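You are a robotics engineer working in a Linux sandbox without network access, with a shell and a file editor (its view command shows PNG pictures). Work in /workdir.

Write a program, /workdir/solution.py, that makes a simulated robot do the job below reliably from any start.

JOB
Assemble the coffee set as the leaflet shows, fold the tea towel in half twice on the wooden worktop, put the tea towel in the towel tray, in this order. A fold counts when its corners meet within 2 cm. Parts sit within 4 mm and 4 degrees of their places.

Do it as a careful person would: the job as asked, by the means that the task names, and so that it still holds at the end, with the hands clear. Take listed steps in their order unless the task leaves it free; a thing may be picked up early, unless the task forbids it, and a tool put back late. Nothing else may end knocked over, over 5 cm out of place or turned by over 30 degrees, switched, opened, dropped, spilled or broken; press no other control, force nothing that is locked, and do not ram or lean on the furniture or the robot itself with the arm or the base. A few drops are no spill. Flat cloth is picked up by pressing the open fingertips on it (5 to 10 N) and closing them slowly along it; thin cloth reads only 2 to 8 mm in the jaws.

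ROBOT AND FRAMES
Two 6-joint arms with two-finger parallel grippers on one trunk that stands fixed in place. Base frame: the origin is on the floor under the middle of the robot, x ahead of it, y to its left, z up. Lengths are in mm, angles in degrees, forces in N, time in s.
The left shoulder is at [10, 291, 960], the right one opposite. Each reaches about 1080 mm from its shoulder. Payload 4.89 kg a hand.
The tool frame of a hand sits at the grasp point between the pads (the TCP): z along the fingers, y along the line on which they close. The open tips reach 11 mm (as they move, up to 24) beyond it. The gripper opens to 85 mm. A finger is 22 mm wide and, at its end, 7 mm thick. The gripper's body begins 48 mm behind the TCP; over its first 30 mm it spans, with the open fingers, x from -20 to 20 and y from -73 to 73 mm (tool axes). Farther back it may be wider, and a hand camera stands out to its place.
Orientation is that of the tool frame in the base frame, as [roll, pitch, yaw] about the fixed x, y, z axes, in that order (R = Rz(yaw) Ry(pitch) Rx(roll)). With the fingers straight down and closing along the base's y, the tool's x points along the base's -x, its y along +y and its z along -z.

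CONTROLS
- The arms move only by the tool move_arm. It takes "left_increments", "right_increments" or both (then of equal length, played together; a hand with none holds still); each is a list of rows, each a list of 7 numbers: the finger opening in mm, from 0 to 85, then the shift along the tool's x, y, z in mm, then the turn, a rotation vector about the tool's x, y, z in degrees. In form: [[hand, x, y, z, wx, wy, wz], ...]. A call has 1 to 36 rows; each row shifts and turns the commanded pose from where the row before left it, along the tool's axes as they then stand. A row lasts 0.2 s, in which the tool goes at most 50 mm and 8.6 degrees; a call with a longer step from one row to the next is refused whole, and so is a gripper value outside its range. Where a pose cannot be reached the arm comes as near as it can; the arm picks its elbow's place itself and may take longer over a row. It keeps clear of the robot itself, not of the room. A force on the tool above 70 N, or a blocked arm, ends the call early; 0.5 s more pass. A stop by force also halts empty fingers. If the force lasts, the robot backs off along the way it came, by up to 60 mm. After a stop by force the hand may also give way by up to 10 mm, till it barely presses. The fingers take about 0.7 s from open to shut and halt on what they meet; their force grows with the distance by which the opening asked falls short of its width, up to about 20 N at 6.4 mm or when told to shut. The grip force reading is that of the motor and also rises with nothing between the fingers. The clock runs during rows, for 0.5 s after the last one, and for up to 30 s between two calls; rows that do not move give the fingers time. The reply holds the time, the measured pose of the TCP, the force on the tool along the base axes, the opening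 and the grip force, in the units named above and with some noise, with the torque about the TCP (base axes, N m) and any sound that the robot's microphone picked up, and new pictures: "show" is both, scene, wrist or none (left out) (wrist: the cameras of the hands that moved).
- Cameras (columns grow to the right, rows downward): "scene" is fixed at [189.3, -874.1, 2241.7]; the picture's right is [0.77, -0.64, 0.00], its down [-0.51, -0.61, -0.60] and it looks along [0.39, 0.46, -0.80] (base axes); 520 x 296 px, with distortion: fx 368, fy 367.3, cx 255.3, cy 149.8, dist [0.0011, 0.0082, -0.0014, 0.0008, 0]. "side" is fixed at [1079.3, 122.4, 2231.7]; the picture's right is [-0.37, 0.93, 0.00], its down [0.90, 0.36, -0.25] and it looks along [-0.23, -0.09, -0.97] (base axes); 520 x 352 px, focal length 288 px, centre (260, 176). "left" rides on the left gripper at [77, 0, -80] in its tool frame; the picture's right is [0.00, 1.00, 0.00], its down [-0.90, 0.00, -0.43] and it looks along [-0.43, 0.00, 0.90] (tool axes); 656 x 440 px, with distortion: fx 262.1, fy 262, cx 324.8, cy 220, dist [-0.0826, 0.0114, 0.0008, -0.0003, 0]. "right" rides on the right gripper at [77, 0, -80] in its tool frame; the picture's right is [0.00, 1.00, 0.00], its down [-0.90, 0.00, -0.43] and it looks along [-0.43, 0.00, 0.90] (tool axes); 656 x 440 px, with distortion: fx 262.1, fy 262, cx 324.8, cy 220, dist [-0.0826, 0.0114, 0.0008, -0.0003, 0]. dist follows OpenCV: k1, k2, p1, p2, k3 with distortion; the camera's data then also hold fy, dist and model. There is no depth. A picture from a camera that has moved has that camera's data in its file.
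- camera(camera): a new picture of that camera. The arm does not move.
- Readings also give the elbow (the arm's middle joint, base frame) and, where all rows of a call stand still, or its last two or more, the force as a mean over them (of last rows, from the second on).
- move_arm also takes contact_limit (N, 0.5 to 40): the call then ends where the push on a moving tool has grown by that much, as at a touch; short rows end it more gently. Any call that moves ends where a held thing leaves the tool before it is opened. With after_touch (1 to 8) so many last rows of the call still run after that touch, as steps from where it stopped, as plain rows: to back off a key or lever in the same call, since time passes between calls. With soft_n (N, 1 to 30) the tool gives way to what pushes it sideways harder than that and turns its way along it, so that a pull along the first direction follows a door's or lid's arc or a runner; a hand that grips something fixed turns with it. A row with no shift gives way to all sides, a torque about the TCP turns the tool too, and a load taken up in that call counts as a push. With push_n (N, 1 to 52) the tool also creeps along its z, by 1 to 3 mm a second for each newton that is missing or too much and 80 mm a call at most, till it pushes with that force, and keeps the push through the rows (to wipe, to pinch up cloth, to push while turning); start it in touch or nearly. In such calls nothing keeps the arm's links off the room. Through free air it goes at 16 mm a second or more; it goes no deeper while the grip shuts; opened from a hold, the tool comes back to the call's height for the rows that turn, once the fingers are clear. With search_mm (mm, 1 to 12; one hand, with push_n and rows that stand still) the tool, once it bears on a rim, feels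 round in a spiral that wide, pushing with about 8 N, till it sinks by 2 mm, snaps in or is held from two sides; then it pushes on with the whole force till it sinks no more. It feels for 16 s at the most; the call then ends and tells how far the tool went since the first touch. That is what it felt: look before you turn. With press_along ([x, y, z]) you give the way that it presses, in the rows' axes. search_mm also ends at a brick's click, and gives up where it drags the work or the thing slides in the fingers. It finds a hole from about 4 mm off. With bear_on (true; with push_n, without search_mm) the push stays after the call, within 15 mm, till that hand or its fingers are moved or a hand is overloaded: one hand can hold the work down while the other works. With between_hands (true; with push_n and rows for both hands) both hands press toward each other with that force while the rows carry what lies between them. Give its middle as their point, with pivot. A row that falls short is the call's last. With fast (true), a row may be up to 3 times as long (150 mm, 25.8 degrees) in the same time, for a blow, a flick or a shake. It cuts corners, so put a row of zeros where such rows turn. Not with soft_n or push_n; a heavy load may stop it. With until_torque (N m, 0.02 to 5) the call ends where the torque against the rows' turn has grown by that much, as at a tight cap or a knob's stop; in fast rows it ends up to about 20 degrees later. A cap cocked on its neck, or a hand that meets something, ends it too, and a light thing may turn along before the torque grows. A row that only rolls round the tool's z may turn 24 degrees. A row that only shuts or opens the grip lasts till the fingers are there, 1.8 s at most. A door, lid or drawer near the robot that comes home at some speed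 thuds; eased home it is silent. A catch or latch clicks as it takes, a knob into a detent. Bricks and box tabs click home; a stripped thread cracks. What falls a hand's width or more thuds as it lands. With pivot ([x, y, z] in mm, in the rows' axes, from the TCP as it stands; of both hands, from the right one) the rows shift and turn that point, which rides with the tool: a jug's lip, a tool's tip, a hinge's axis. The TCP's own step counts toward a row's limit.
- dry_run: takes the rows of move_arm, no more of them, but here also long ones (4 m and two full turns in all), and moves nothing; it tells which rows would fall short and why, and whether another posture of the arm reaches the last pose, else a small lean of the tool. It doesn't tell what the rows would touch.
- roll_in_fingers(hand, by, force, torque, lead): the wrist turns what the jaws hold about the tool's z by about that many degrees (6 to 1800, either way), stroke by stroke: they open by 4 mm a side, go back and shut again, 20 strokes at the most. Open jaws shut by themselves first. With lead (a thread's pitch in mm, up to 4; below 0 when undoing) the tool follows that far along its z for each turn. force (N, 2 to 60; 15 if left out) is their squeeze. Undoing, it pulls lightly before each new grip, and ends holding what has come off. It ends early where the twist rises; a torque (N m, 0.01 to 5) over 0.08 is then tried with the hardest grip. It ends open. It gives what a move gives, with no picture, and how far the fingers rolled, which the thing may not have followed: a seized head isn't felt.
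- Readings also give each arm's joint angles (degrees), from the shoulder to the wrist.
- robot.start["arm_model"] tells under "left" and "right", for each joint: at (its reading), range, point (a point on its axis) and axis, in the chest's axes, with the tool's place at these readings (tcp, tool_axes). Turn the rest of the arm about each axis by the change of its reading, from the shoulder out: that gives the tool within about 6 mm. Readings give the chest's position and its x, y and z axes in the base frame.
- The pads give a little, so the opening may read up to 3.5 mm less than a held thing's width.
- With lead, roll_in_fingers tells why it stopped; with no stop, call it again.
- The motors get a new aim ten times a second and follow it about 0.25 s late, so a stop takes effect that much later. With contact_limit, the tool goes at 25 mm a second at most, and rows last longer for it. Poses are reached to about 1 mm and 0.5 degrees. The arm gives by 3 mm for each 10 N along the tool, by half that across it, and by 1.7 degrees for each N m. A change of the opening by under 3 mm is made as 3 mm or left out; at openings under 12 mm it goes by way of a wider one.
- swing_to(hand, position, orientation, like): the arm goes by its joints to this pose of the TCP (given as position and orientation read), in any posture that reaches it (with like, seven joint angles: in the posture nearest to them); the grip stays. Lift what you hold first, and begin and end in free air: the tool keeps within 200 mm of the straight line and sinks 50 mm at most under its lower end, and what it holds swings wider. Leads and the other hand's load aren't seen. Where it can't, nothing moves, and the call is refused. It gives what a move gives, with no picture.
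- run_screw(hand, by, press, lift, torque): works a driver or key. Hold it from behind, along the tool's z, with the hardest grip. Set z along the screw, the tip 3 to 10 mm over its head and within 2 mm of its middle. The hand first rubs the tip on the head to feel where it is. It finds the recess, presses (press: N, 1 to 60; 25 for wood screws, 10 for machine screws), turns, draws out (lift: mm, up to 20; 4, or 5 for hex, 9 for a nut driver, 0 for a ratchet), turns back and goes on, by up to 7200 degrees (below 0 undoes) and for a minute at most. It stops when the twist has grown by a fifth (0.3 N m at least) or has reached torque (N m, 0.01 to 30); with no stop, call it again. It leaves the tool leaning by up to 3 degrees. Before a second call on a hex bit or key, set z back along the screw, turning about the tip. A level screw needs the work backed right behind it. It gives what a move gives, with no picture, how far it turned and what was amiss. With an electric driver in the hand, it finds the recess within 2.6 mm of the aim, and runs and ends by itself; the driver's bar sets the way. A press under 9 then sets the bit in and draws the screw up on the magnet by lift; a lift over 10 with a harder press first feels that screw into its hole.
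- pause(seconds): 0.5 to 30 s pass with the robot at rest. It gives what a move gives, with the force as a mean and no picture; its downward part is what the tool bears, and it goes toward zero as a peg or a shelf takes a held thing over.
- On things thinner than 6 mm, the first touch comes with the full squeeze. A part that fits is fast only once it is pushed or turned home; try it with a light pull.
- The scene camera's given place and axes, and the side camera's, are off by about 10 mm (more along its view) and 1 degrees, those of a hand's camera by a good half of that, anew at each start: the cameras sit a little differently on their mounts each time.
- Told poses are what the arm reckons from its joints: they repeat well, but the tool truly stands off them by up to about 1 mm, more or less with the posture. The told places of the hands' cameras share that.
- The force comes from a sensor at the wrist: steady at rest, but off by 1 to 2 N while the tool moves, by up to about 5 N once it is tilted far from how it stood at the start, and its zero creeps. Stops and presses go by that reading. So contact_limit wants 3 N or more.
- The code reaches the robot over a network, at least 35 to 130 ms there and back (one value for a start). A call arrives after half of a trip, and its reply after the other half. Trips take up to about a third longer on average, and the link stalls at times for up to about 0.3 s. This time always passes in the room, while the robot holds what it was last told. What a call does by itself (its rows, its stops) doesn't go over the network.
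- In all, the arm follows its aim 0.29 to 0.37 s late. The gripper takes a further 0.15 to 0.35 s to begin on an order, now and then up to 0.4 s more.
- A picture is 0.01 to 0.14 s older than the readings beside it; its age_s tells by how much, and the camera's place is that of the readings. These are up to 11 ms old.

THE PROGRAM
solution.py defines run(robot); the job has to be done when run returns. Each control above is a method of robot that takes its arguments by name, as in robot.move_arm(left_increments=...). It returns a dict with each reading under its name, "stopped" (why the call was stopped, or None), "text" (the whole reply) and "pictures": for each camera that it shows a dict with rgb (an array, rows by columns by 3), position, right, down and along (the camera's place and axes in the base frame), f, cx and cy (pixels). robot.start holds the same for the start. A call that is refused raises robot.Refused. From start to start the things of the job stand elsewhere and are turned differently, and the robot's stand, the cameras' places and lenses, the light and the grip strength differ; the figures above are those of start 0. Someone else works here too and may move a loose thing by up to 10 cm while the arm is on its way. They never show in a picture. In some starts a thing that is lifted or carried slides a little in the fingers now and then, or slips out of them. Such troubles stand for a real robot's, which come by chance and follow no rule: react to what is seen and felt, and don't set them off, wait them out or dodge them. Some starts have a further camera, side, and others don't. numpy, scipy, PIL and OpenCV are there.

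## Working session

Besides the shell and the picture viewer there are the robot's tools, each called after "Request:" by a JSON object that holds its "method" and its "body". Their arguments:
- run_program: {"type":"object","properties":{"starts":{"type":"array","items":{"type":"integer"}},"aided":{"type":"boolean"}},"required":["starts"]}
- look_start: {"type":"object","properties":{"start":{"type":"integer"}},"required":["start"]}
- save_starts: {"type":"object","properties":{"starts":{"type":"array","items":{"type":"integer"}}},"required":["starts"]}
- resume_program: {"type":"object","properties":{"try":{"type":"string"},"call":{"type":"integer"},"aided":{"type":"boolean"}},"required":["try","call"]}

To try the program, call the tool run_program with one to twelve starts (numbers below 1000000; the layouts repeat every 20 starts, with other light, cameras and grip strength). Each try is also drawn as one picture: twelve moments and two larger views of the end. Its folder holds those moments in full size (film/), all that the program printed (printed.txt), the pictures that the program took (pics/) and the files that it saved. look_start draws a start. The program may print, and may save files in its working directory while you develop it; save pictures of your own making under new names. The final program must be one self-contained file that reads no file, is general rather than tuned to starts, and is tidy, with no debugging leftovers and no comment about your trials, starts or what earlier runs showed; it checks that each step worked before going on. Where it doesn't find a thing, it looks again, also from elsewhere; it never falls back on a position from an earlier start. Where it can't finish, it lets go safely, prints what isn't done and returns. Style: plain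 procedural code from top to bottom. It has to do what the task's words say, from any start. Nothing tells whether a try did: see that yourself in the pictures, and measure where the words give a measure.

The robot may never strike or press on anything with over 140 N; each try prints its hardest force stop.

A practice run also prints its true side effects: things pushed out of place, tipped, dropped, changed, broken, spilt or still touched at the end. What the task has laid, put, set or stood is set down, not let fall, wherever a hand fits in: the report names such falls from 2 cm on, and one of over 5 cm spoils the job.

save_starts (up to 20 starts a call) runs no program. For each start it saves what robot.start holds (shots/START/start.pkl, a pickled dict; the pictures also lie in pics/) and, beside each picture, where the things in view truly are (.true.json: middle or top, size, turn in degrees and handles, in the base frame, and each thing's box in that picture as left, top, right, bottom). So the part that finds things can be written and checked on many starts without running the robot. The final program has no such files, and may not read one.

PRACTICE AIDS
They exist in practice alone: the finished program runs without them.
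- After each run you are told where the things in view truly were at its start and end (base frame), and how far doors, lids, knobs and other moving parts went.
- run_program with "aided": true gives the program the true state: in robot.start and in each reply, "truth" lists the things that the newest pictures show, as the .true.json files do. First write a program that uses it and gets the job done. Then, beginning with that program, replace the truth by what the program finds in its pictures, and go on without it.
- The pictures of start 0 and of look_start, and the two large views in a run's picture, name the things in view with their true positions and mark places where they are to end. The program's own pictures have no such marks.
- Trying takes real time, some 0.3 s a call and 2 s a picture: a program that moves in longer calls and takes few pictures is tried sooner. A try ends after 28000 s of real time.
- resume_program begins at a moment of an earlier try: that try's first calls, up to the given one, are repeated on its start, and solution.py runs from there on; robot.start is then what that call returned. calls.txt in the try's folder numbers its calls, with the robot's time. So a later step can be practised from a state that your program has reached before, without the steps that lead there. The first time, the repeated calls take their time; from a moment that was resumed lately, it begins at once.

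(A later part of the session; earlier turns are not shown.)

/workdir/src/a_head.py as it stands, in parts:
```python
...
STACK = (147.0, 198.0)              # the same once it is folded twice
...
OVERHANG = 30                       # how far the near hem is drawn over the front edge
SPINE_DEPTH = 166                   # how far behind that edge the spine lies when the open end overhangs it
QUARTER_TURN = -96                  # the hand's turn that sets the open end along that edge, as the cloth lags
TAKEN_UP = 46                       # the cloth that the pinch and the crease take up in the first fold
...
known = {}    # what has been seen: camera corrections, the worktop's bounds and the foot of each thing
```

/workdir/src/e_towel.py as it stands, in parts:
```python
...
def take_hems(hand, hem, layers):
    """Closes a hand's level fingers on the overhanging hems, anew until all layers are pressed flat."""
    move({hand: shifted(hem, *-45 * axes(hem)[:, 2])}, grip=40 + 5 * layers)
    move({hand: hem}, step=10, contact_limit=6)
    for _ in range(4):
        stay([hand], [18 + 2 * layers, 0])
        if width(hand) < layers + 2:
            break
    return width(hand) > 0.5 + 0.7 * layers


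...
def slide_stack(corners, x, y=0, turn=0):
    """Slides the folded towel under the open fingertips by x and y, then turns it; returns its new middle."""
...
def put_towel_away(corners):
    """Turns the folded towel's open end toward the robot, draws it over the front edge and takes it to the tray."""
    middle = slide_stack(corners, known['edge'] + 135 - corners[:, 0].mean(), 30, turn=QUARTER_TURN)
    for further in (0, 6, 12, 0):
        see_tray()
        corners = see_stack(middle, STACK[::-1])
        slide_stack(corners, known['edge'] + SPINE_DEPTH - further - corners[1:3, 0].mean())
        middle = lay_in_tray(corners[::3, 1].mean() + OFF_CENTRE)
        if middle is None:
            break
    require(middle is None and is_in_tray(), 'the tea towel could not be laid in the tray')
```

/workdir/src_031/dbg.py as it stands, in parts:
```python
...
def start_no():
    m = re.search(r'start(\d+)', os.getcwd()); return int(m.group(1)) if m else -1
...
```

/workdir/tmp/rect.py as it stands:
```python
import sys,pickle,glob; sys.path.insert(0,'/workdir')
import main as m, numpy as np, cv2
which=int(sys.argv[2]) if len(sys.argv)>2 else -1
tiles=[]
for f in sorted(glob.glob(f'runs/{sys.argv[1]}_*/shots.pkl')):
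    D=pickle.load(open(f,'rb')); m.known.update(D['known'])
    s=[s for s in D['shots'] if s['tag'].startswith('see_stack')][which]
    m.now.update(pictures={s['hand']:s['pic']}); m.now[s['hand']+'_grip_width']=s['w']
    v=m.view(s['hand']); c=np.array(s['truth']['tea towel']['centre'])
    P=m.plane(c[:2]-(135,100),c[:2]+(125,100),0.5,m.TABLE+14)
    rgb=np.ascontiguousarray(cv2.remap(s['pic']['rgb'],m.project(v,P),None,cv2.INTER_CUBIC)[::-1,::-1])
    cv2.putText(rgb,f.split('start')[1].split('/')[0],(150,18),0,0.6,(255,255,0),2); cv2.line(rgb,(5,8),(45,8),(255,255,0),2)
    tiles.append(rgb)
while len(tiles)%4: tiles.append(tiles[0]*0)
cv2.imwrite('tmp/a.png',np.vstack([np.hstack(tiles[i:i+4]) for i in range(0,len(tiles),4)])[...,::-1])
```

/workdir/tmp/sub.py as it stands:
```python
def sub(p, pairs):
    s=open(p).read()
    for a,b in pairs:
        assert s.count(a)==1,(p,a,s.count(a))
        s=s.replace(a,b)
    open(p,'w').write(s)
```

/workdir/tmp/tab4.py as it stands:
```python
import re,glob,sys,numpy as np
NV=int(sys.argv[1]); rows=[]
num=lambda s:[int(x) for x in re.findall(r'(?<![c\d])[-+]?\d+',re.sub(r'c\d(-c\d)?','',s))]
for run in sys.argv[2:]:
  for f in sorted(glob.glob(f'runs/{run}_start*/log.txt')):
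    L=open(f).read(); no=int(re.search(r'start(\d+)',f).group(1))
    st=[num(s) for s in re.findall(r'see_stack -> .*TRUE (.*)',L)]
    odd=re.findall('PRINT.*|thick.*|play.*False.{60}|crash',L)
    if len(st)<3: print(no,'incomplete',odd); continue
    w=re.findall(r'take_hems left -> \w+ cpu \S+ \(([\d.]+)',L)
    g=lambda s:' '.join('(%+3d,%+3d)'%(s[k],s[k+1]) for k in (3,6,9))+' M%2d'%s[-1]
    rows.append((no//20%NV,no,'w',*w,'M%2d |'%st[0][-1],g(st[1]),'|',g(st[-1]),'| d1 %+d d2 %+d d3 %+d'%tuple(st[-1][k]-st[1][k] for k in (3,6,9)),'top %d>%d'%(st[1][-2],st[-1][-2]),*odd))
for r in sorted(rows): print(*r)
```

Request:
{"method": "run_program", "body": {"starts": [2160,2162,2166,2175,2180,2182,2186,2195,2200,2202,2206,2215], "aided": true}}

```text
start 2160: the program ran to its end; ended at 206 s after 62 calls; force stops 0; side effects: none; picture: runs/066_start2160/film.png
truly, at the start (base frame, mm): serving board middle [790.0, -372.0, 916.0], turned -84.0 degrees; tasting glass middle [705.0, -215.0, 945.0], turned 51.0 degrees; filter saucer middle [912.0, -424.0, 919.0], turned -157.0 degrees; filter chamber middle [664.0, -522.0, 936.0], turned 176.0 degrees; filter press middle [765.0, -549.0, 930.0], turned -149.0 degrees; filter lid middle [666.0, -414.0, 923.0], turned 2.0 degrees; milk pot middle [814.0, -162.0, 932.0], turned -63.0 degrees; tea towel middle [883.0, 91.0, 911.0], its own corners [[720.0, -110.0, 911.0], [1021.0, -120.0, 911.0], [1039.0, 283.0, 911.0], [738.0, 292.0, 911.0]], 100% lying open; wooden worktop top [890.0, -9.0, 910.0], turned -90.0 degrees; towel tray top [823.0, 460.0, 914.0], turned -91.0 degrees
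truly, at the end (base frame, mm): serving board middle [790.0, -372.0, 916.0], turned -84.0 degrees; tasting glass middle [705.0, -215.0, 945.0], turned 51.0 degrees; filter saucer middle [912.0, -424.0, 919.0], turned -157.0 degrees; filter chamber middle [664.0, -522.0, 936.0], turned 176.0 degrees; filter press middle [765.0, -549.0, 930.0], turned -149.0 degrees; filter lid middle [666.0, -414.0, 923.0], turned 2.0 degrees; milk pot middle [814.0, -162.0, 932.0], turned -63.0 degrees; tea towel middle [813.0, 459.0, 920.0], its own corners [[718.0, 525.0, 915.0], [720.0, 523.0, 920.0], [707.0, 526.0, 915.0], [717.0, 529.0, 924.0]], 27% lying open; wooden worktop top [890.0, -9.0, 910.0], turned -90.0 degrees; towel tray top [823.0, 460.0, 914.0], turned -91.0 degrees
truly, parts that move: top sink unit drawer slides from 0 (shut) to 475 (open) mm: 0 at the start, 0 to 0 on the way, 0 at the end; second sink unit drawer slides from 0 (shut) to 475 (open) mm: 0 at the start, 0 to 0 on the way, 0 at the end; third sink unit drawer slides from 0 (shut) to 475 (open) mm: 0 at the start, 0 to 0 on the way, 0 at the end; tap lever turns from 0 (shut) to 40 (open) degrees: 0 at the start, 0 to 0 on the way, 0 at the end; tap spout turns from 0 (shut) to 60 (open) degrees: 0 at the start, 0 to 0 on the way, 0 at the end

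start 2162: the program ran to its end; ended at 208 s after 62 calls; force stops 0; side effects: none; picture: runs/066_start2162/film.png
truly, at the start (base frame, mm): serving board middle [737.0, -395.0, 916.0], turned -85.0 degrees; tasting glass middle [905.0, -456.0, 945.0], turned 89.0 degrees; filter saucer middle [837.0, -570.0, 919.0], turned -160.0 degrees; filter chamber middle [891.0, -311.0, 936.0], turned -90.0 degrees; filter press middle [638.0, -535.0, 930.0], turned -180.0 degrees; filter lid middle [624.0, -246.0, 923.0], turned 11.0 degrees; milk pot middle [862.0, -215.0, 932.0], turned -155.0 degrees; tea towel middle [817.0, 44.0, 911.0], its own corners [[659.0, -161.0, 911.0], [961.0, -163.0, 911.0], [968.0, 240.0, 911.0], [667.0, 241.0, 911.0]], 100% lying open; wooden worktop top [890.0, -59.0, 910.0], turned -90.0 degrees; towel tray top [803.0, 401.0, 914.0], turned -89.0 degrees
truly, at the end (base frame, mm): serving board middle [737.0, -395.0, 916.0], turned -85.0 degrees; tasting glass middle [905.0, -456.0, 945.0], turned 89.0 degrees; filter saucer middle [837.0, -570.0, 919.0], turned -160.0 degrees; filter chamber middle [891.0, -311.0, 936.0], turned -90.0 degrees; filter press middle [638.0, -535.0, 930.0], turned -180.0 degrees; filter lid middle [624.0, -246.0, 923.0], turned 11.0 degrees; milk pot middle [862.0, -215.0, 932.0], turned -155.0 degrees; tea towel middle [793.0, 397.0, 919.0], its own corners [[697.0, 468.0, 915.0], [702.0, 467.0, 921.0], [696.0, 473.0, 916.0], [706.0, 480.0, 924.0]], 27% lying open; wooden worktop top [890.0, -59.0, 910.0], turned -90.0 degrees; towel tray top [803.0, 401.0, 914.0], turned -89.0 degrees; towel tray middle [803.0, 401.0, 925.0], turned -89.0 degrees
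truly, parts that move: top sink unit drawer slides from 0 (shut) to 475 (open) mm: 0 at the start, 0 to 0 on the way, 0 at the end; tap spout turns from 0 (shut) to 60 (open) degrees: 0 at the start, 0 to 0 on the way, 0 at the end; second sink unit drawer slides from 0 (shut) to 475 (open) mm: 0 at the start, 0 to 0 on the way, 0 at the end; third sink unit drawer slides from 0 (shut) to 475 (open) mm: 0 at the start, 0 to 0 on the way, 0 at the end

start 2166: the program ran to its end; ended at 203 s after 63 calls; force stops 0; side effects: none; picture: runs/066_start2166/film.png
truly, at the start (base frame, mm): serving board middle [795.0, -364.0, 916.0], turned -99.0 degrees; tasting glass middle [906.0, -289.0, 945.0], turned -164.0 degrees; filter saucer middle [816.0, -512.0, 919.0], turned 9.0 degrees; filter chamber middle [808.0, -159.0, 936.0], turned 131.0 degrees; filter press middle [692.0, -501.0, 931.0], turned 27.0 degrees; filter lid middle [898.0, -374.0, 923.0], turned -174.0 degrees; milk pot middle [658.0, -427.0, 932.0], turned -5.0 degrees; tea towel middle [870.0, 101.0, 911.0], its own corners [[712.0, -104.0, 911.0], [1013.0, -107.0, 911.0], [1022.0, 296.0, 911.0], [721.0, 298.0, 911.0]], 100% lying open; wooden worktop top [890.0, -9.0, 910.0], turned -90.0 degrees; towel tray top [762.0, 459.0, 914.0], turned -91.0 degrees
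truly, at the end (base frame, mm): serving board middle [795.0, -364.0, 916.0], turned -99.0 degrees; tasting glass middle [906.0, -289.0, 945.0], turned -164.0 degrees; filter saucer middle [816.0, -512.0, 919.0], turned 9.0 degrees; filter chamber middle [808.0, -159.0, 936.0], turned 131.0 degrees; filter press middle [692.0, -501.0, 931.0], turned 27.0 degrees; filter lid middle [898.0, -374.0, 923.0], turned -174.0 degrees; milk pot middle [658.0, -427.0, 932.0], turned -5.0 degrees; tea towel middle [756.0, 453.0, 919.0], its own corners [[663.0, 537.0, 915.0], [668.0, 532.0, 926.0], [659.0, 526.0, 919.0], [668.0, 527.0, 924.0]], 26% lying open; wooden worktop top [890.0, -9.0, 910.0], turned -90.0 degrees; towel tray top [762.0, 459.0, 914.0], turned -91.0 degrees; towel tray middle [762.0, 459.0, 925.0], turned -91.0 degrees
truly, parts that move: top sink unit drawer slides from 0 (shut) to 475 (open) mm: 0 at the start, 0 to 0 on the way, 0 at the end; second sink unit drawer slides from 0 (shut) to 475 (open) mm: 0 at the start, 0 to 0 on the way, 0 at the end; third sink unit drawer slides from 0 (shut) to 475 (open) mm: 0 at the start, 0 to 0 on the way, 0 at the end; tap spout turns from 0 (shut) to 60 (open) degrees: 0 at the start, 0 to 0 on the way, 0 at the end

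start 2175: the program ran to its end; ended at 198 s after 62 calls; force stops 0; side effects: none; picture: runs/066_start2175/film.png
truly, at the start (base frame, mm): serving board middle [884.0, -240.0, 916.0], turned 105.0 degrees; tasting glass middle [661.0, -336.0, 945.0], turned 40.0 degrees; filter saucer middle [879.0, -547.0, 919.0], turned -64.0 degrees; filter chamber middle [902.0, -427.0, 936.0], turned -100.0 degrees; filter press middle [779.0, -416.0, 930.0], turned -161.0 degrees; filter lid middle [757.0, -214.0, 923.0], turned 54.0 degrees; milk pot middle [671.0, -425.0, 932.0], turned 17.0 degrees; tea towel middle [870.0, 101.0, 911.0], its own corners [[712.0, -104.0, 911.0], [1013.0, -107.0, 911.0], [1022.0, 296.0, 911.0], [721.0, 298.0, 911.0]], 100% lying open; wooden worktop top [890.0, -9.0, 910.0], turned -90.0 degrees; towel tray top [777.0, 450.0, 914.0], turned -93.0 degrees
truly, at the end (base frame, mm): serving board middle [884.0, -240.0, 916.0], turned 105.0 degrees; tasting glass middle [661.0, -336.0, 945.0], turned 40.0 degrees; filter saucer middle [879.0, -547.0, 919.0], turned -64.0 degrees; filter chamber middle [902.0, -427.0, 936.0], turned -100.0 degrees; filter press middle [779.0, -416.0, 930.0], turned -161.0 degrees; filter lid middle [757.0, -214.0, 923.0], turned 54.0 degrees; milk pot middle [671.0, -425.0, 932.0], turned 17.0 degrees; tea towel middle [767.0, 449.0, 919.0], its own corners [[666.0, 518.0, 915.0], [673.0, 516.0, 927.0], [673.0, 524.0, 925.0], [681.0, 522.0, 932.0]], 26% lying open; wooden worktop top [890.0, -9.0, 910.0], turned -90.0 degrees; towel tray top [777.0, 450.0, 914.0], turned -93.0 degrees; towel tray middle [777.0, 450.0, 925.0], turned -93.0 degrees
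truly, parts that move: top sink unit drawer slides from 0 (shut) to 475 (open) mm: 0 at the start, 0 to 0 on the way, 0 at the end; second sink unit drawer slides from 0 (shut) to 475 (open) mm: 0 at the start, 0 to 0 on the way, 0 at the end; third sink unit drawer slides from 0 (shut) to 475 (open) mm: 0 at the start, 0 to 0 on the way, 0 at the end; tap spout turns from 0 (shut) to 60 (open) degrees: 0 at the start, 0 to 0 on the way, 0 at the end

start 2180: the program ran to its end; ended at 195 s after 60 calls; force stops 0; side effects: none; picture: runs/066_start2180/film.png
truly, at the start (base frame, mm): serving board middle [790.0, -372.0, 916.0], turned -84.0 degrees; tasting glass middle [705.0, -215.0, 945.0], turned 51.0 degrees; filter saucer middle [912.0, -424.0, 919.0], turned -157.0 degrees; filter chamber middle [664.0, -522.0, 936.0], turned 176.0 degrees; filter press middle [765.0, -549.0, 930.0], turned -149.0 degrees; filter lid middle [666.0, -414.0, 923.0], turned 2.0 degrees; milk pot middle [814.0, -162.0, 932.0], turned -63.0 degrees; tea towel middle [883.0, 91.0, 911.0], its own corners [[720.0, -110.0, 911.0], [1021.0, -120.0, 911.0], [1039.0, 283.0, 911.0], [738.0, 292.0, 911.0]], 100% lying open; wooden worktop top [890.0, -9.0, 910.0], turned -90.0 degrees; towel tray top [823.0, 460.0, 914.0], turned -91.0 degrees
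truly, at the end (base frame, mm): serving board middle [790.0, -372.0, 916.0], turned -84.0 degrees; tasting glass middle [705.0, -215.0, 945.0], turned 51.0 degrees; filter saucer middle [912.0, -424.0, 919.0], turned -157.0 degrees; filter chamber middle [664.0, -522.0, 936.0], turned 176.0 degrees; filter press middle [765.0, -549.0, 930.0], turned -149.0 degrees; filter lid middle [666.0, -414.0, 923.0], turned 2.0 degrees; milk pot middle [814.0, -162.0, 932.0], turned -63.0 degrees; tea towel middle [814.0, 464.0, 919.0], its own corners [[707.0, 525.0, 915.0], [714.0, 524.0, 931.0], [717.0, 533.0, 930.0], [728.0, 537.0, 932.0]], 26% lying open; wooden worktop top [890.0, -9.0, 910.0], turned -90.0 degrees; towel tray top [823.0, 460.0, 914.0], turned -91.0 degrees
truly, parts that move: top sink unit drawer slides from 0 (shut) to 475 (open) mm: 0 at the start, 0 to 0 on the way, 0 at the end; second sink unit drawer slides from 0 (shut) to 475 (open) mm: 0 at the start, 0 to 0 on the way, 0 at the end; third sink unit drawer slides from 0 (shut) to 475 (open) mm: 0 at the start, 0 to 0 on the way, 0 at the end; tap lever turns from 0 (shut) to 40 (open) degrees: 0 at the start, 0 to 0 on the way, 0 at the end; tap spout turns from 0 (shut) to 60 (open) degrees: 0 at the start, 0 to 0 on the way, 0 at the end

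start 2182: the program ran to its end; ended at 200 s after 60 calls; force stops 0; side effects: none; picture: runs/066_start2182/film.png
truly, at the start (base frame, mm): serving board middle [737.0, -395.0, 916.0], turned -85.0 degrees; tasting glass middle [905.0, -456.0, 945.0], turned 89.0 degrees; filter saucer middle [837.0, -570.0, 919.0], turned -160.0 degrees; filter chamber middle [891.0, -311.0, 936.0], turned -90.0 degrees; filter press middle [638.0, -535.0, 930.0], turned -180.0 degrees; filter lid middle [624.0, -246.0, 923.0], turned 11.0 degrees; milk pot middle [862.0, -215.0, 932.0], turned -155.0 degrees; tea towel middle [817.0, 44.0, 911.0], its own corners [[659.0, -161.0, 911.0], [961.0, -163.0, 911.0], [968.0, 240.0, 911.0], [667.0, 241.0, 911.0]], 100% lying open; wooden worktop top [890.0, -59.0, 910.0], turned -90.0 degrees; towel tray top [803.0, 401.0, 914.0], turned -89.0 degrees
truly, at the end (base frame, mm): serving board middle [737.0, -395.0, 916.0], turned -85.0 degrees; tasting glass middle [905.0, -456.0, 945.0], turned 89.0 degrees; filter saucer middle [837.0, -570.0, 919.0], turned -160.0 degrees; filter chamber middle [891.0, -311.0, 936.0], turned -90.0 degrees; filter press middle [638.0, -535.0, 930.0], turned -180.0 degrees; filter lid middle [624.0, -246.0, 923.0], turned 11.0 degrees; milk pot middle [862.0, -215.0, 932.0], turned -155.0 degrees; tea towel middle [794.0, 404.0, 920.0], its own corners [[688.0, 459.0, 915.0], [695.0, 461.0, 918.0], [688.0, 470.0, 915.0], [695.0, 472.0, 922.0]], 26% lying open; wooden worktop top [890.0, -59.0, 910.0], turned -90.0 degrees; towel tray top [803.0, 401.0, 914.0], turned -89.0 degrees; towel tray middle [803.0, 401.0, 925.0], turned -89.0 degrees
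truly, parts that move: top sink unit drawer slides from 0 (shut) to 475 (open) mm: 0 at the start, 0 to 0 on the way, 0 at the end; tap spout turns from 0 (shut) to 60 (open) degrees: 0 at the start, 0 to 0 on the way, 0 at the end; second sink unit drawer slides from 0 (shut) to 475 (open) mm: 0 at the start, 0 to 0 on the way, 0 at the end; third sink unit drawer slides from 0 (shut) to 475 (open) mm: 0 at the start, 0 to 0 on the way, 0 at the end; tap lever turns from 0 (shut) to 40 (open) degrees: 0 at the start, 0 to 0 on the way, 0 at the end

start 2186: the program ran to its end; ended at 198 s after 61 calls; force stops 0; side effects: none; picture: runs/066_start2186/film.png
truly, at the start (base frame, mm): serving board middle [795.0, -364.0, 916.0], turned -99.0 degrees; tasting glass middle [906.0, -289.0, 945.0], turned -164.0 degrees; filter saucer middle [816.0, -512.0, 919.0], turned 9.0 degrees; filter chamber middle [808.0, -159.0, 936.0], turned 131.0 degrees; filter press middle [692.0, -501.0, 931.0], turned 27.0 degrees; filter lid middle [898.0, -374.0, 923.0], turned -174.0 degrees; milk pot middle [658.0, -427.0, 932.0], turned -5.0 degrees; tea towel middle [870.0, 101.0, 911.0], its own corners [[712.0, -104.0, 911.0], [1013.0, -107.0, 911.0], [1022.0, 296.0, 911.0], [721.0, 298.0, 911.0]], 100% lying open; wooden worktop top [890.0, -9.0, 910.0], turned -90.0 degrees; towel tray top [762.0, 459.0, 914.0], turned -91.0 degrees
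truly, at the end (base frame, mm): serving board middle [795.0, -364.0, 916.0], turned -99.0 degrees; tasting glass middle [906.0, -289.0, 945.0], turned -164.0 degrees; filter saucer middle [816.0, -512.0, 919.0], turned 9.0 degrees; filter chamber middle [808.0, -159.0, 936.0], turned 131.0 degrees; filter press middle [692.0, -501.0, 931.0], turned 27.0 degrees; filter lid middle [898.0, -374.0, 923.0], turned -174.0 degrees; milk pot middle [658.0, -427.0, 932.0], turned -5.0 degrees; tea towel middle [755.0, 463.0, 919.0], its own corners [[657.0, 519.0, 916.0], [659.0, 528.0, 923.0], [648.0, 527.0, 919.0], [661.0, 531.0, 932.0]], 26% lying open; wooden worktop top [890.0, -9.0, 910.0], turned -90.0 degrees; towel tray top [762.0, 459.0, 914.0], turned -91.0 degrees; towel tray middle [762.0, 459.0, 925.0], turned -91.0 degrees
truly, parts that move: top sink unit drawer slides from 0 (shut) to 475 (open) mm: 0 at the start, 0 to 0 on the way, 0 at the end; second sink unit drawer slides from 0 (shut) to 475 (open) mm: 0 at the start, 0 to 0 on the way, 0 at the end; third sink unit drawer slides from 0 (shut) to 475 (open) mm: 0 at the start, 0 to 0 on the way, 0 at the end; tap spout turns from 0 (shut) to 60 (open) degrees: 0 at the start, 0 to 0 on the way, 0 at the end

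start 2195: the program ran to its end; ended at 199 s after 60 calls; force stops 0; side effects: none; picture: runs/066_start2195/film.png
truly, at the start (base frame, mm): serving board middle [884.0, -240.0, 916.0], turned 105.0 degrees; tasting glass middle [661.0, -336.0, 945.0], turned 40.0 degrees; filter saucer middle [879.0, -547.0, 919.0], turned -64.0 degrees; filter chamber middle [902.0, -427.0, 936.0], turned -100.0 degrees; filter press middle [779.0, -416.0, 930.0], turned -161.0 degrees; filter lid middle [757.0, -214.0, 923.0], turned 54.0 degrees; milk pot middle [671.0, -425.0, 932.0], turned 17.0 degrees; tea towel middle [870.0, 101.0, 911.0], its own corners [[712.0, -104.0, 911.0], [1013.0, -107.0, 911.0], [1022.0, 296.0, 911.0], [721.0, 298.0, 911.0]], 100% lying open; wooden worktop top [890.0, -9.0, 910.0], turned -90.0 degrees; towel tray top [777.0, 450.0, 914.0], turned -93.0 degrees
truly, at the end (base frame, mm): serving board middle [884.0, -240.0, 916.0], turned 105.0 degrees; tasting glass middle [661.0, -336.0, 945.0], turned 40.0 degrees; filter saucer middle [879.0, -547.0, 919.0], turned -64.0 degrees; filter chamber middle [902.0, -427.0, 936.0], turned -100.0 degrees; filter press middle [779.0, -416.0, 930.0], turned -161.0 degrees; filter lid middle [757.0, -214.0, 923.0], turned 54.0 degrees; milk pot middle [671.0, -425.0, 932.0], turned 17.0 degrees; tea towel middle [768.0, 460.0, 919.0], its own corners [[661.0, 521.0, 915.0], [668.0, 514.0, 933.0], [670.0, 521.0, 931.0], [679.0, 523.0, 935.0]], 26% lying open; wooden worktop top [890.0, -9.0, 910.0], turned -90.0 degrees; towel tray top [777.0, 450.0, 914.0], turned -93.0 degrees; towel tray middle [777.0, 450.0, 925.0], turned -93.0 degrees
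truly, parts that move: top sink unit drawer slides from 0 (shut) to 475 (open) mm: 0 at the start, 0 to 0 on the way, 0 at the end; second sink unit drawer slides from 0 (shut) to 475 (open) mm: 0 at the start, 0 to 0 on the way, 0 at the end; third sink unit drawer slides from 0 (shut) to 475 (open) mm: 0 at the start, 0 to 0 on the way, 0 at the end; tap spout turns from 0 (shut) to 60 (open) degrees: 0 at the start, 0 to 0 on the way, 0 at the end

start 2200: the program ran to its end; ended at 200 s after 60 calls; force stops 0; side effects: none; picture: runs/066_start2200/film.png
truly, at the start (base frame, mm): serving board middle [790.0, -372.0, 916.0], turned -84.0 degrees; tasting glass middle [705.0, -215.0, 945.0], turned 51.0 degrees; filter saucer middle [912.0, -424.0, 919.0], turned -157.0 degrees; filter chamber middle [664.0, -522.0, 936.0], turned 176.0 degrees; filter press middle [765.0, -549.0, 930.0], turned -149.0 degrees; filter lid middle [666.0, -414.0, 923.0], turned 2.0 degrees; milk pot middle [814.0, -162.0, 932.0], turned -63.0 degrees; tea towel middle [883.0, 91.0, 911.0], its own corners [[720.0, -110.0, 911.0], [1021.0, -120.0, 911.0], [1039.0, 283.0, 911.0], [738.0, 292.0, 911.0]], 100% lying open; wooden worktop top [890.0, -9.0, 910.0], turned -90.0 degrees; towel tray top [823.0, 460.0, 914.0], turned -91.0 degrees
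truly, at the end (base frame, mm): serving board middle [790.0, -372.0, 916.0], turned -84.0 degrees; tasting glass middle [705.0, -215.0, 945.0], turned 51.0 degrees; filter saucer middle [912.0, -424.0, 919.0], turned -157.0 degrees; filter chamber middle [664.0, -522.0, 936.0], turned 176.0 degrees; filter press middle [765.0, -549.0, 930.0], turned -149.0 degrees; filter lid middle [666.0, -414.0, 923.0], turned 2.0 degrees; milk pot middle [814.0, -162.0, 932.0], turned -63.0 degrees; tea towel middle [810.0, 455.0, 920.0], its own corners [[712.0, 535.0, 915.0], [717.0, 530.0, 926.0], [722.0, 534.0, 927.0], [728.0, 531.0, 931.0]], 26% lying open; wooden worktop top [890.0, -9.0, 910.0], turned -90.0 degrees; towel tray top [823.0, 460.0, 914.0], turned -91.0 degrees
truly, parts that move: top sink unit drawer slides from 0 (shut) to 475 (open) mm: 0 at the start, 0 to 0 on the way, 0 at the end; second sink unit drawer slides from 0 (shut) to 475 (open) mm: 0 at the start, 0 to 0 on the way, 0 at the end; third sink unit drawer slides from 0 (shut) to 475 (open) mm: 0 at the start, 0 to 0 on the way, 0 at the end; tap lever turns from 0 (shut) to 40 (open) degrees: 0 at the start, 0 to 0 on the way, 0 at the end; tap spout turns from 0 (shut) to 60 (open) degrees: 0 at the start, 0 to 0 on the way, 0 at the end

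start 2202: the program ran to its end; ended at 198 s after 60 calls; force stops 0; side effects: none; picture: runs/066_start2202/film.png
truly, at the start (base frame, mm): serving board middle [737.0, -395.0, 916.0], turned -85.0 degrees; tasting glass middle [905.0, -456.0, 945.0], turned 89.0 degrees; filter saucer middle [837.0, -570.0, 919.0], turned -160.0 degrees; filter chamber middle [891.0, -311.0, 936.0], turned -90.0 degrees; filter press middle [638.0, -535.0, 930.0], turned -180.0 degrees; filter lid middle [624.0, -246.0, 923.0], turned 11.0 degrees; milk pot middle [862.0, -215.0, 932.0], turned -155.0 degrees; tea towel middle [817.0, 44.0, 911.0], its own corners [[659.0, -161.0, 911.0], [961.0, -163.0, 911.0], [968.0, 240.0, 911.0], [667.0, 241.0, 911.0]], 100% lying open; wooden worktop top [890.0, -59.0, 910.0], turned -90.0 degrees; towel tray top [803.0, 401.0, 914.0], turned -89.0 degrees
truly, at the end (base frame, mm): serving board middle [737.0, -395.0, 916.0], turned -85.0 degrees; tasting glass middle [905.0, -456.0, 945.0], turned 89.0 degrees; filter saucer middle [837.0, -570.0, 919.0], turned -160.0 degrees; filter chamber middle [891.0, -311.0, 936.0], turned -90.0 degrees; filter press middle [638.0, -535.0, 930.0], turned -180.0 degrees; filter lid middle [624.0, -246.0, 923.0], turned 11.0 degrees; milk pot middle [862.0, -215.0, 932.0], turned -155.0 degrees; tea towel middle [791.0, 401.0, 919.0], its own corners [[683.0, 462.0, 915.0], [694.0, 455.0, 927.0], [695.0, 473.0, 918.0], [704.0, 475.0, 928.0]], 26% lying open; wooden worktop top [890.0, -59.0, 910.0], turned -90.0 degrees; towel tray top [803.0, 401.0, 914.0], turned -89.0 degrees; towel tray middle [803.0, 401.0, 925.0], turned -89.0 degrees
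truly, parts that move: top sink unit drawer slides from 0 (shut) to 475 (open) mm: 0 at the start, 0 to 0 on the way, 0 at the end; tap spout turns from 0 (shut) to 60 (open) degrees: 0 at the start, 0 to 0 on the way, 0 at the end; second sink unit drawer slides from 0 (shut) to 475 (open) mm: 0 at the start, 0 to 0 on the way, 0 at the end; third sink unit drawer slides from 0 (shut) to 475 (open) mm: 0 at the start, 0 to 0 on the way, 0 at the end

start 2206: the program ran to its end; ended at 205 s after 60 calls; force stops 0; side effects: none; picture: runs/066_start2206/film.png
truly, at the start (base frame, mm): serving board middle [795.0, -364.0, 916.0], turned -99.0 degrees; tasting glass middle [906.0, -289.0, 945.0], turned -164.0 degrees; filter saucer middle [816.0, -512.0, 919.0], turned 9.0 degrees; filter chamber middle [808.0, -159.0, 936.0], turned 131.0 degrees; filter press middle [692.0, -501.0, 931.0], turned 27.0 degrees; filter lid middle [898.0, -374.0, 923.0], turned -174.0 degrees; milk pot middle [658.0, -427.0, 932.0], turned -5.0 degrees; tea towel middle [870.0, 101.0, 911.0], its own corners [[712.0, -104.0, 911.0], [1013.0, -107.0, 911.0], [1022.0, 296.0, 911.0], [721.0, 298.0, 911.0]], 100% lying open; wooden worktop top [890.0, -9.0, 910.0], turned -90.0 degrees; towel tray top [762.0, 459.0, 914.0], turned -91.0 degrees; towel tray middle [762.0, 459.0, 925.0], turned -91.0 degrees
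truly, at the end (base frame, mm): serving board middle [795.0, -364.0, 916.0], turned -99.0 degrees; tasting glass middle [906.0, -289.0, 945.0], turned -164.0 degrees; filter saucer middle [816.0, -512.0, 919.0], turned 9.0 degrees; filter chamber middle [808.0, -159.0, 936.0], turned 131.0 degrees; filter press middle [692.0, -501.0, 931.0], turned 27.0 degrees; filter lid middle [898.0, -374.0, 923.0], turned -174.0 degrees; milk pot middle [658.0, -427.0, 932.0], turned -5.0 degrees; tea towel middle [752.0, 460.0, 921.0], its own corners [[643.0, 518.0, 915.0], [653.0, 513.0, 926.0], [653.0, 530.0, 921.0], [665.0, 529.0, 931.0]], 26% lying open; wooden worktop top [890.0, -9.0, 910.0], turned -90.0 degrees; towel tray top [762.0, 459.0, 914.0], turned -91.0 degrees; towel tray middle [762.0, 459.0, 925.0], turned -91.0 degrees
truly, parts that move: top sink unit drawer slides from 0 (shut) to 475 (open) mm: 0 at the start, 0 to 0 on the way, 0 at the end; second sink unit drawer slides from 0 (shut) to 475 (open) mm: 0 at the start, 0 to 0 on the way, 0 at the end; third sink unit drawer slides from 0 (shut) to 475 (open) mm: 0 at the start, 0 to 0 on the way, 0 at the end; tap spout turns from 0 (shut) to 60 (open) degrees: 0 at the start, 0 to 0 on the way, 0 at the end

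start 2215: the program ran to its end; ended at 205 s after 60 calls; force stops 0; side effects: none; picture: runs/066_start2215/film.png
truly, at the start (base frame, mm): serving board middle [884.0, -240.0, 916.0], turned 105.0 degrees; tasting glass middle [661.0, -336.0, 945.0], turned 40.0 degrees; filter saucer middle [879.0, -547.0, 919.0], turned -64.0 degrees; filter chamber middle [902.0, -427.0, 936.0], turned -100.0 degrees; filter press middle [779.0, -416.0, 930.0], turned -161.0 degrees; filter lid middle [757.0, -214.0, 923.0], turned 54.0 degrees; milk pot middle [671.0, -425.0, 932.0], turned 17.0 degrees; tea towel middle [870.0, 101.0, 911.0], its own corners [[712.0, -104.0, 911.0], [1013.0, -107.0, 911.0], [1022.0, 296.0, 911.0], [721.0, 298.0, 911.0]], 100% lying open; wooden worktop top [890.0, -9.0, 910.0], turned -90.0 degrees; towel tray top [777.0, 450.0, 914.0], turned -93.0 degrees
truly, at the end (base frame, mm): serving board middle [884.0, -240.0, 916.0], turned 105.0 degrees; tasting glass middle [661.0, -336.0, 945.0], turned 40.0 degrees; filter saucer middle [879.0, -547.0, 919.0], turned -64.0 degrees; filter chamber middle [902.0, -427.0, 936.0], turned -100.0 degrees; filter press middle [779.0, -416.0, 930.0], turned -161.0 degrees; filter lid middle [757.0, -214.0, 923.0], turned 54.0 degrees; milk pot middle [671.0, -425.0, 932.0], turned 17.0 degrees; tea towel middle [766.0, 445.0, 921.0], its own corners [[666.0, 521.0, 915.0], [672.0, 521.0, 926.0], [680.0, 527.0, 925.0], [688.0, 526.0, 929.0]], 26% lying open; wooden worktop top [890.0, -9.0, 910.0], turned -90.0 degrees; towel tray top [777.0, 450.0, 914.0], turned -93.0 degrees; towel tray middle [777.0, 450.0, 925.0], turned -93.0 degrees
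truly, parts that move: top sink unit drawer slides from 0 (shut) to 475 (open) mm: 0 at the start, 0 to 0 on the way, 0 at the end; second sink unit drawer slides from 0 (shut) to 475 (open) mm: 0 at the start, 0 to 0 on the way, 0 at the end; third sink unit drawer slides from 0 (shut) to 475 (open) mm: 0 at the start, 0 to 0 on the way, 0 at the end; tap spout turns from 0 (shut) to 60 (open) degrees: 0 at the start, 0 to 0 on the way, 0 at the end
```

```bash
cd /workdir; python3 tmp/tab4.py 3 066; for d in runs/066_*; do echo $d; grep -h -E "see_stack|# take_hems left" $d/log.txt | tail -n +2 | cut -c7-150; done; python3 tmp/rect.py 066 -1
```

```text
0 2160 w 5.5 M14 | ( +2, -5) (-12, +0) ( -7, -6) M15 | ( +2, -2) (-11, +1) ( -1, +4) M13 | d1 +0 d2 +1 d3 +6 top 22>28 thick ['left'] 6.0 thick ['left'] 5.5
0 2162 w 3.6 M12 | ( +2, -6) ( -2, +6) ( +0, +5) M13 | ( +5, -1) ( -1, +5) ( +9,+12) M15 | d1 +3 d2 +1 d3 +9 top 25>23 thick ['left'] 8.8 thick ['left'] 7.3
0 2166 w 3.5 M13 | ( +2, -6) ( -8,-10) ( -6,-14) M15 | ( +5, -5) ( -4,-11) ( +5,-10) M12 | d1 +3 d2 +4 d3 +11 top 26>25
0 2175 w 3.8 M 8 | ( +2, -7) ( -3, +1) ( +0, -4) M 9 | ( +7, -2) ( +7, +6) (+15, +4) M16 | d1 +5 d2 +10 d3 +15 top 21>24
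1 2180 w 3.8 M11 | ( +4, -7) ( +5, +2) ( +9, +2) M10 | ( +7, -1) (+10, +8) (+21,+12) M24 | d1 +3 d2 +5 d3 +12 top 19>23
1 2182 w 4.1 M13 | ( +3, -3) ( -6, +7) ( -4, +6) M13 | ( +7, +2) ( +0,+11) ( +7,+13) M15 | d1 +4 d2 +6 d3 +11 top 23>26 thick ['left'] 4.1
1 2186 w 4.8 M13 | ( +4, +1) ( -8, +5) ( +0, +4) M13 | ( +2, +9) ( -9, +8) ( +4,+12) M14 | d1 -2 d2 -1 d3 +4 top 25>25 thick ['left'] 4.8
1 2195 w 4.0 M 7 | ( +4, -9) ( +3, -3) ( +7, -4) M10 | ( +7, -7) ( +9, +0) (+18, +2) M18 | d1 +3 d2 +6 d3 +11 top 20>27
2 2200 w 3.9 M 6 | ( +1, -8) ( -2, -6) ( -1,-11) M11 | ( +5, -5) (+10, -1) (+16, -4) M16 | d1 +4 d2 +12 d3 +17 top 21>26
2 2202 w 4.0 M22 | (+11,-16) ( +6, +6) ( +8, +2) M23 | (+11, -7) (+12,+11) (+21,+13) M25 | d1 +0 d2 +6 d3 +13 top 21>24
2 2206 w 3.8 M17 | ( +6,-11) ( +4, +7) ( +9, +1) M18 | (+10, -5) (+10,+12) (+22,+11) M25 | d1 +4 d2 +6 d3 +13 top 23>36
2 2215 w 3.8 M 9 | ( +2,-10) ( +4, -2) ( +6, -7) M10 | ( +6, +0) (+14, +6) (+22, +5) M23 | d1 +4 d2 +10 d3 +16 top 20>25
runs/066_start2160
 # see_stack -> (603,-58) (809,-61) (807,97) (603,93) cpu 0.1 TRUE c0(44,87,1) c1(+2,-5,11) c2(-12,+0,10) c3(-7,-6,15) top 22 MAX 15
 # take_hems left -> True cpu 0.0 (5.5, 'TRUE c0(-5,75,-23) c1(-7,+2,-18) c2(-3,-1,-28) c3(-14,+3,-15) top 19 MAX 14')
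 # see_stack -> (703,384) (911,376) (912,544) (708,531) cpu 0.1 TRUE c0(145,525,5) c1(+2,-2,10) c2(-11,+1,5) c3(-1,+4,14) top 28 MAX 13
runs/066_start2162
 # see_stack -> (604,-107) (804,-119) (814,37) (613,48) cpu 0.1 TRUE c0(47,42,1) c1(+2,-6,11) c2(-2,+6,11) c3(+0,+5,19) top 25 MAX 13
 # take_hems left -> True cpu 0.0 (3.6, 'TRUE c0(-14,37,-16) c1(-6,-2,-2) c2(-11,+4,-7) c3(-7,+12,0) top 25 MAX 14')
 # see_stack -> (686,328) (891,311) (898,476) (692,481) cpu 0.1 TRUE c0(123,468,5) c1(+5,-1,11) c2(-1,+5,6) c3(+9,+12,14) top 23 MAX 15
runs/066_start2166
 # see_stack -> (607,-51) (804,-67) (815,89) (613,100) cpu 0.1 TRUE c0(49,104,1) c1(+2,-6,12) c2(-8,-10,4) c3(-6,-14,11) top 26 MAX 15
 # take_hems left -> True cpu 0.0 (3.5, 'TRUE c0(-20,100,-1) c1(+2,-5,11) c2(-9,-11,-1) c3(-5,-11,10) top 21 MAX 14')
 # see_stack -> (650,382) (851,365) (858,531) (657,537) cpu 0.1 TRUE c0(88,537,5) c1(+5,-5,16) c2(-4,-11,9) c3(+5,-10,14) top 25 MAX 12
runs/066_start2175
 # see_stack -> (608,-53) (811,-60) (812,97) (612,98) cpu 0.1 TRUE c0(43,91,1) c1(+2,-7,12) c2(-3,+1,11) c3(+0,-4,18) top 21 MAX 9
 # take_hems left -> True cpu 0.0 (3.8, 'TRUE c0(-26,84,-11) c1(+0,+1,6) c2(-5,+8,4) c3(-1,+5,12) top 19 MAX 9')
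 # see_stack -> (664,377) (866,365) (867,531) (666,530) cpu 0.1 TRUE c0(91,518,5) c1(+7,-2,17) c2(+7,+6,15) c3(+15,+4,22) top 24 MAX 16
runs/066_start2180
 # see_stack -> (610,-58) (812,-52) (803,104) (606,94) cpu 0.1 TRUE c0(32,87,1) c1(+4,-7,12) c2(+5,+2,12) c3(+9,+2,19) top 19 MAX 10
 # take_hems left -> True cpu 0.0 (3.8, 'TRUE c0(-14,78,-13) c1(-17,+1,8) c2(-17,+10,8) c3(-12,+11,15) top 18 MAX 20')
 # see_stack -> (715,385) (917,385) (904,550) (709,541) cpu 0.1 TRUE c0(133,525,5) c1(+7,-1,21) c2(+10,+8,20) c3(+21,+12,22) top 23 MAX 24
runs/066_start2182
 # see_stack -> (603,-106) (810,-116) (811,39) (608,40) cpu 0.1 TRUE c0(45,33,1) c1(+3,-3,8) c2(-6,+7,6) c3(-4,+6,14) top 23 MAX 13
 # take_hems left -> True cpu 0.0 (4.1, 'TRUE c0(-21,30,-8) c1(-1,+0,0) c2(-5,+8,-10) c3(-7,+11,8) top 24 MAX 13')
 # see_stack -> (692,329) (901,330) (884,494) (687,473) cpu 0.1 TRUE c0(114,459,5) c1(+7,+2,8) c2(+0,+11,5) c3(+7,+13,12) top 26 MAX 15
runs/066_start2186
 # see_stack -> (608,-57) (810,-58) (804,100) (603,88) cpu 0.1 TRUE c0(40,81,1) c1(+4,+1,10) c2(-8,+5,14) c3(+0,+4,16) top 25 MAX 13
 # take_hems left -> True cpu 0.0 (4.8, 'TRUE c0(-6,76,-5) c1(-12,+6,-4) c2(-9,+4,-14) c3(-20,+11,11) top 18 MAX 23')
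 # see_stack -> (651,383) (857,385) (849,551) (651,536) cpu 0.1 TRUE c0(84,519,6) c1(+2,+9,13) c2(-9,+8,9) c3(+4,+12,22) top 25 MAX 14
runs/066_start2195
 # see_stack -> (612,-60) (812,-55) (804,101) (607,89) cpu 0.1 TRUE c0(32,87,1) c1(+4,-9,11) c2(+3,-3,12) c3(+7,-4,19) top 20 MAX 10
 # take_hems left -> True cpu 0.0 (4.0, 'TRUE c0(-22,79,-10) c1(-9,-4,10) c2(-9,+4,10) c3(-5,+2,19) top 19 MAX 10')
 # see_stack -> (671,380) (871,383) (863,547) (665,529) cpu 0.1 TRUE c0(86,521,5) c1(+7,-7,23) c2(+9,+0,21) c3(+18,+2,25) top 27 MAX 18
runs/066_start2200
 # see_stack -> (605,-48) (805,-67) (815,88) (617,99) cpu 0.1 TRUE c0(48,102,1) c1(+1,-8,12) c2(-2,-6,14) c3(-1,-11,16) top 21 MAX 11
 # take_hems left -> True cpu 0.0 (3.9, 'TRUE c0(-19,96,-16) c1(-5,-2,7) c2(-8,+1,8) c3(-5,-3,15) top 20 MAX 8')
 # see_stack -> (707,385) (906,369) (913,533) (712,540) cpu 0.1 TRUE c0(138,535,5) c1(+5,-5,16) c2(+10,-1,17) c3(+16,-4,21) top 26 MAX 16
runs/066_start2202
 # see_stack -> (613,-110) (814,-106) (811,53) (612,45) cpu 0.1 TRUE c0(37,37,1) c1(+11,-16,8) c2(+6,+6,8) c3(+8,+2,18) top 21 MAX 23
 # take_hems left -> True cpu 0.0 (4.0, 'TRUE c0(-19,24,-23) c1(-7,-2,1) c2(-9,+17,-6) c3(-8,+17,6) top 18 MAX 19')
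 # see_stack -> (691,323) (893,323) (888,488) (686,477) cpu 0.1 TRUE c0(108,462,5) c1(+11,-7,17) c2(+12,+11,8) c3(+21,+13,18) top 24 MAX 25
runs/066_start2206
 # see_stack -> (609,-55) (811,-53) (805,105) (609,98) cpu 0.1 TRUE c0(34,87,1) c1(+6,-11,10) c2(+4,+7,9) c3(+9,+1,19) top 23 MAX 18
 # take_hems left -> True cpu 0.0 (3.8, 'TRUE c0(-22,73,-21) c1(-6,+2,2) c2(-8,+18,-5) c3(-3,+17,8) top 19 MAX 20')
 # see_stack -> (654,381) (851,378) (848,546) (644,534) cpu 0.1 TRUE c0(69,518,5) c1(+10,-5,16) c2(+10,+12,11) c3(+22,+11,21) top 36 MAX 25
runs/066_start2215
 # see_stack -> (604,-48) (804,-60) (809,97) (612,100) cpu 0.1 TRUE c0(39,100,1) c1(+2,-10,12) c2(+4,-2,13) c3(+6,-7,18) top 20 MAX 10
 # take_hems left -> True cpu 0.0 (3.8, 'TRUE c0(-20,89,-17) c1(-7,+1,6) c2(-5,+7,7) c3(-1,+5,14) top 19 MAX 9')
 # see_stack -> (661,382) (858,354) (869,519) (666,530) cpu 0.1 TRUE c0(92,521,5) c1(+6,+0,16) c2(+14,+6,15) c3(+22,+5,19) top 25 MAX 23
```

View /workdir/tmp/a.png

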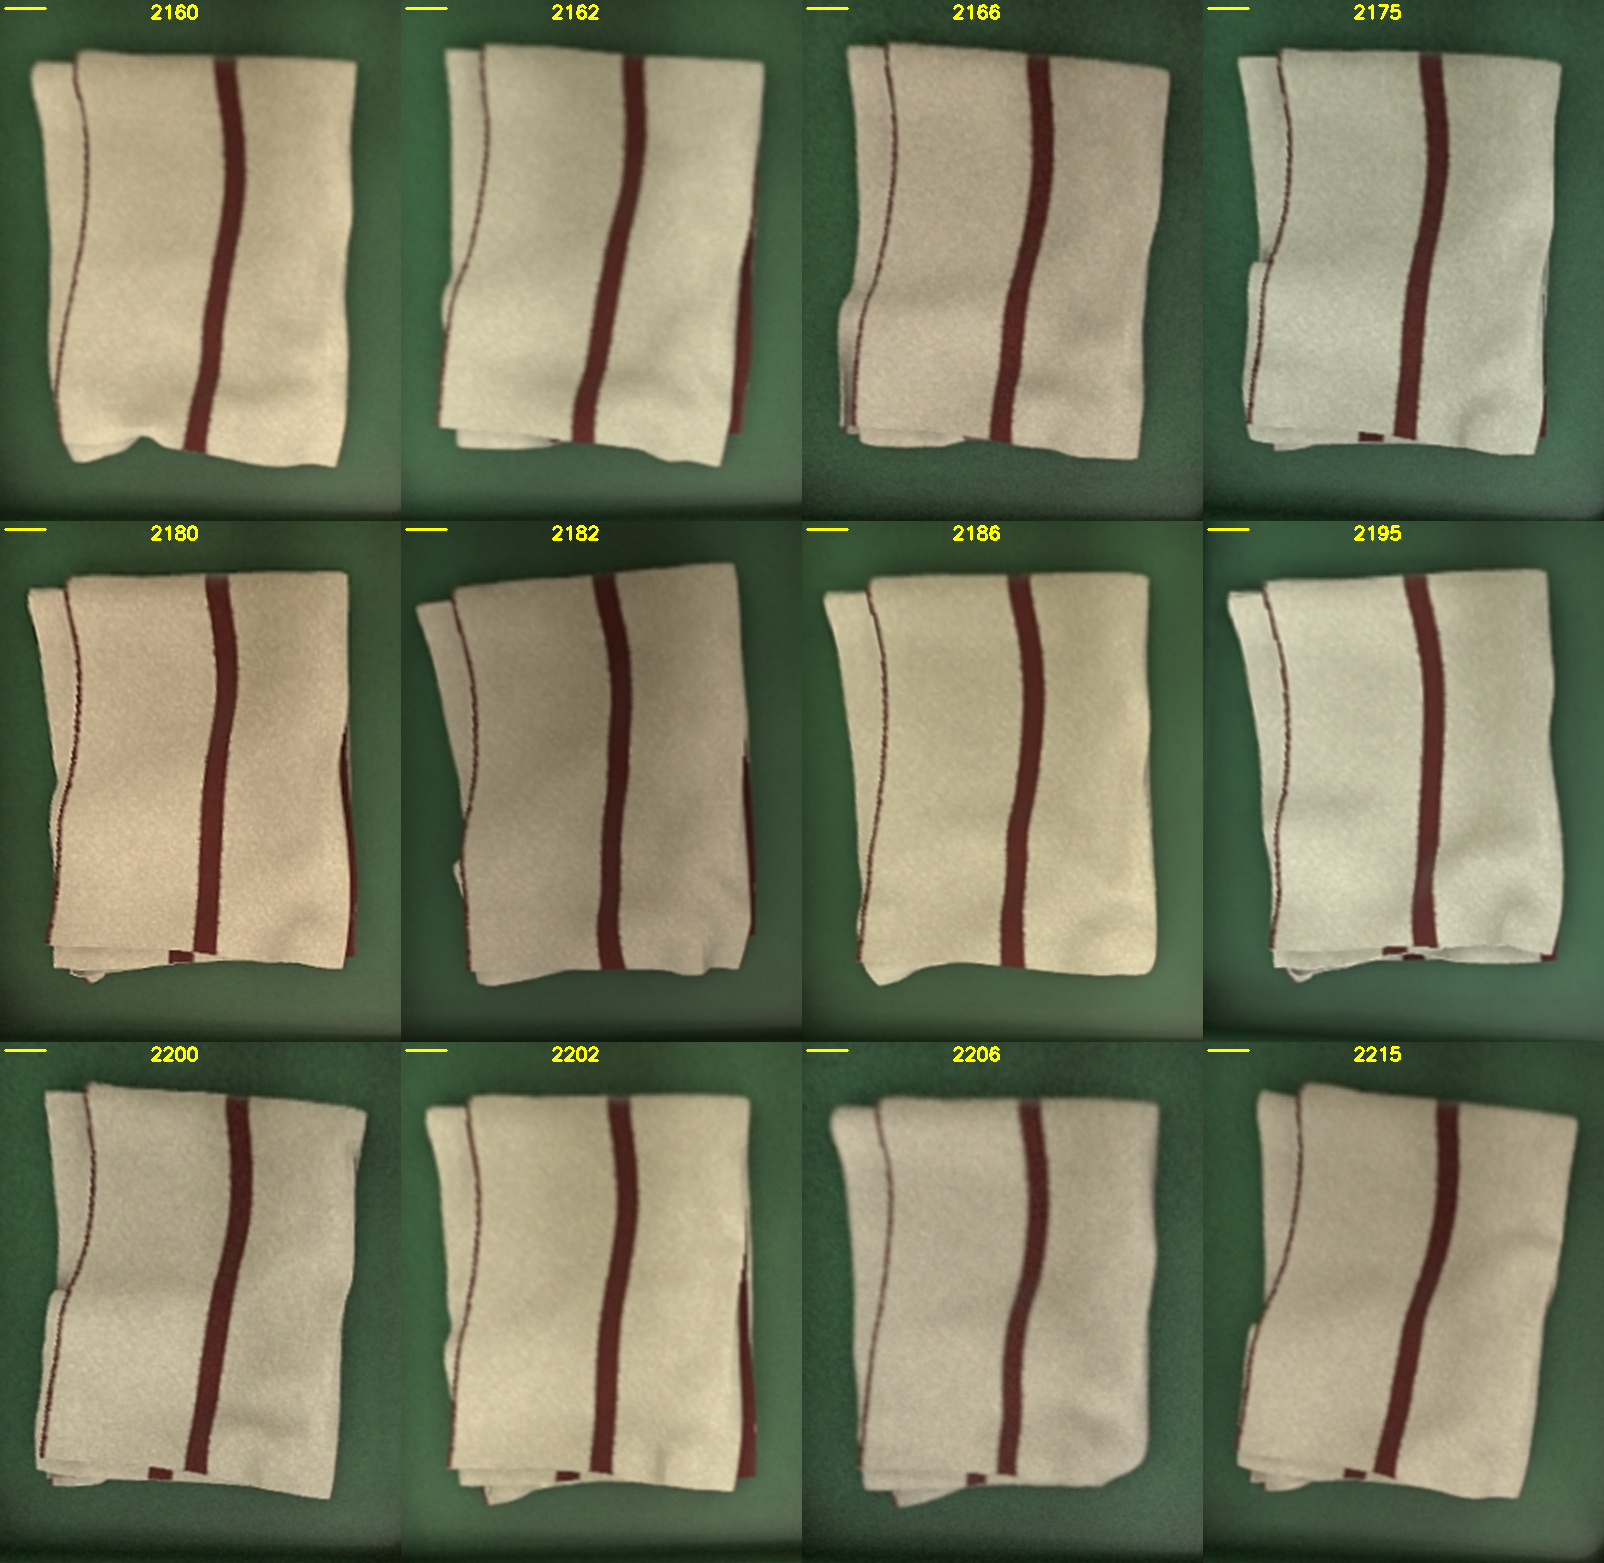

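```bash
cd /workdir && python3 - <<'E'
exec(open('tmp/sub.py').read())
sub('src/a_head.py',[("SPINE_DEPTH = 166                   # how far behind that edge the spine lies when the open end overhangs it\nQUARTER_TURN = -96 ",
"END_OVERHANG = 23                   # the same for the folded towel's four corners\nQUARTER_TURN = -93 ")])
sub('src/e_towel.py',[("for further in (0, 6, 12, 0):","for further in (0, 5, 9, 12):"),
("        slide_stack(corners, known['edge'] + SPINE_DEPTH - further - corners[1:3, 0].mean())",
 "        near = max(corners[3, 0], corners[2, 0] - STACK[1] - 8)\n        slide_stack(corners, known['edge'] - END_OVERHANG - further - near)"),
("grip=40 + 5 * layers","grip=34 + 8 * layers")])
E
cat > tmp/var.py <<'E'
def assemble(): pass
V = start_no()//20 % 3
WAY_UP = [((-2, 3, 75), (-3, 25, 68), (10, 80, 48)), ((-2, 3, 62), (-3, 25, 58), (10, 80, 45)), ((-2, 4, 50), (-2, 25, 48), (10, 80, 40))][V] + WAY_UP[3:]
E
./mk.sh src/dbg.py src/dbg2.py tmp/var.py
```

```text
1009 main.py
```

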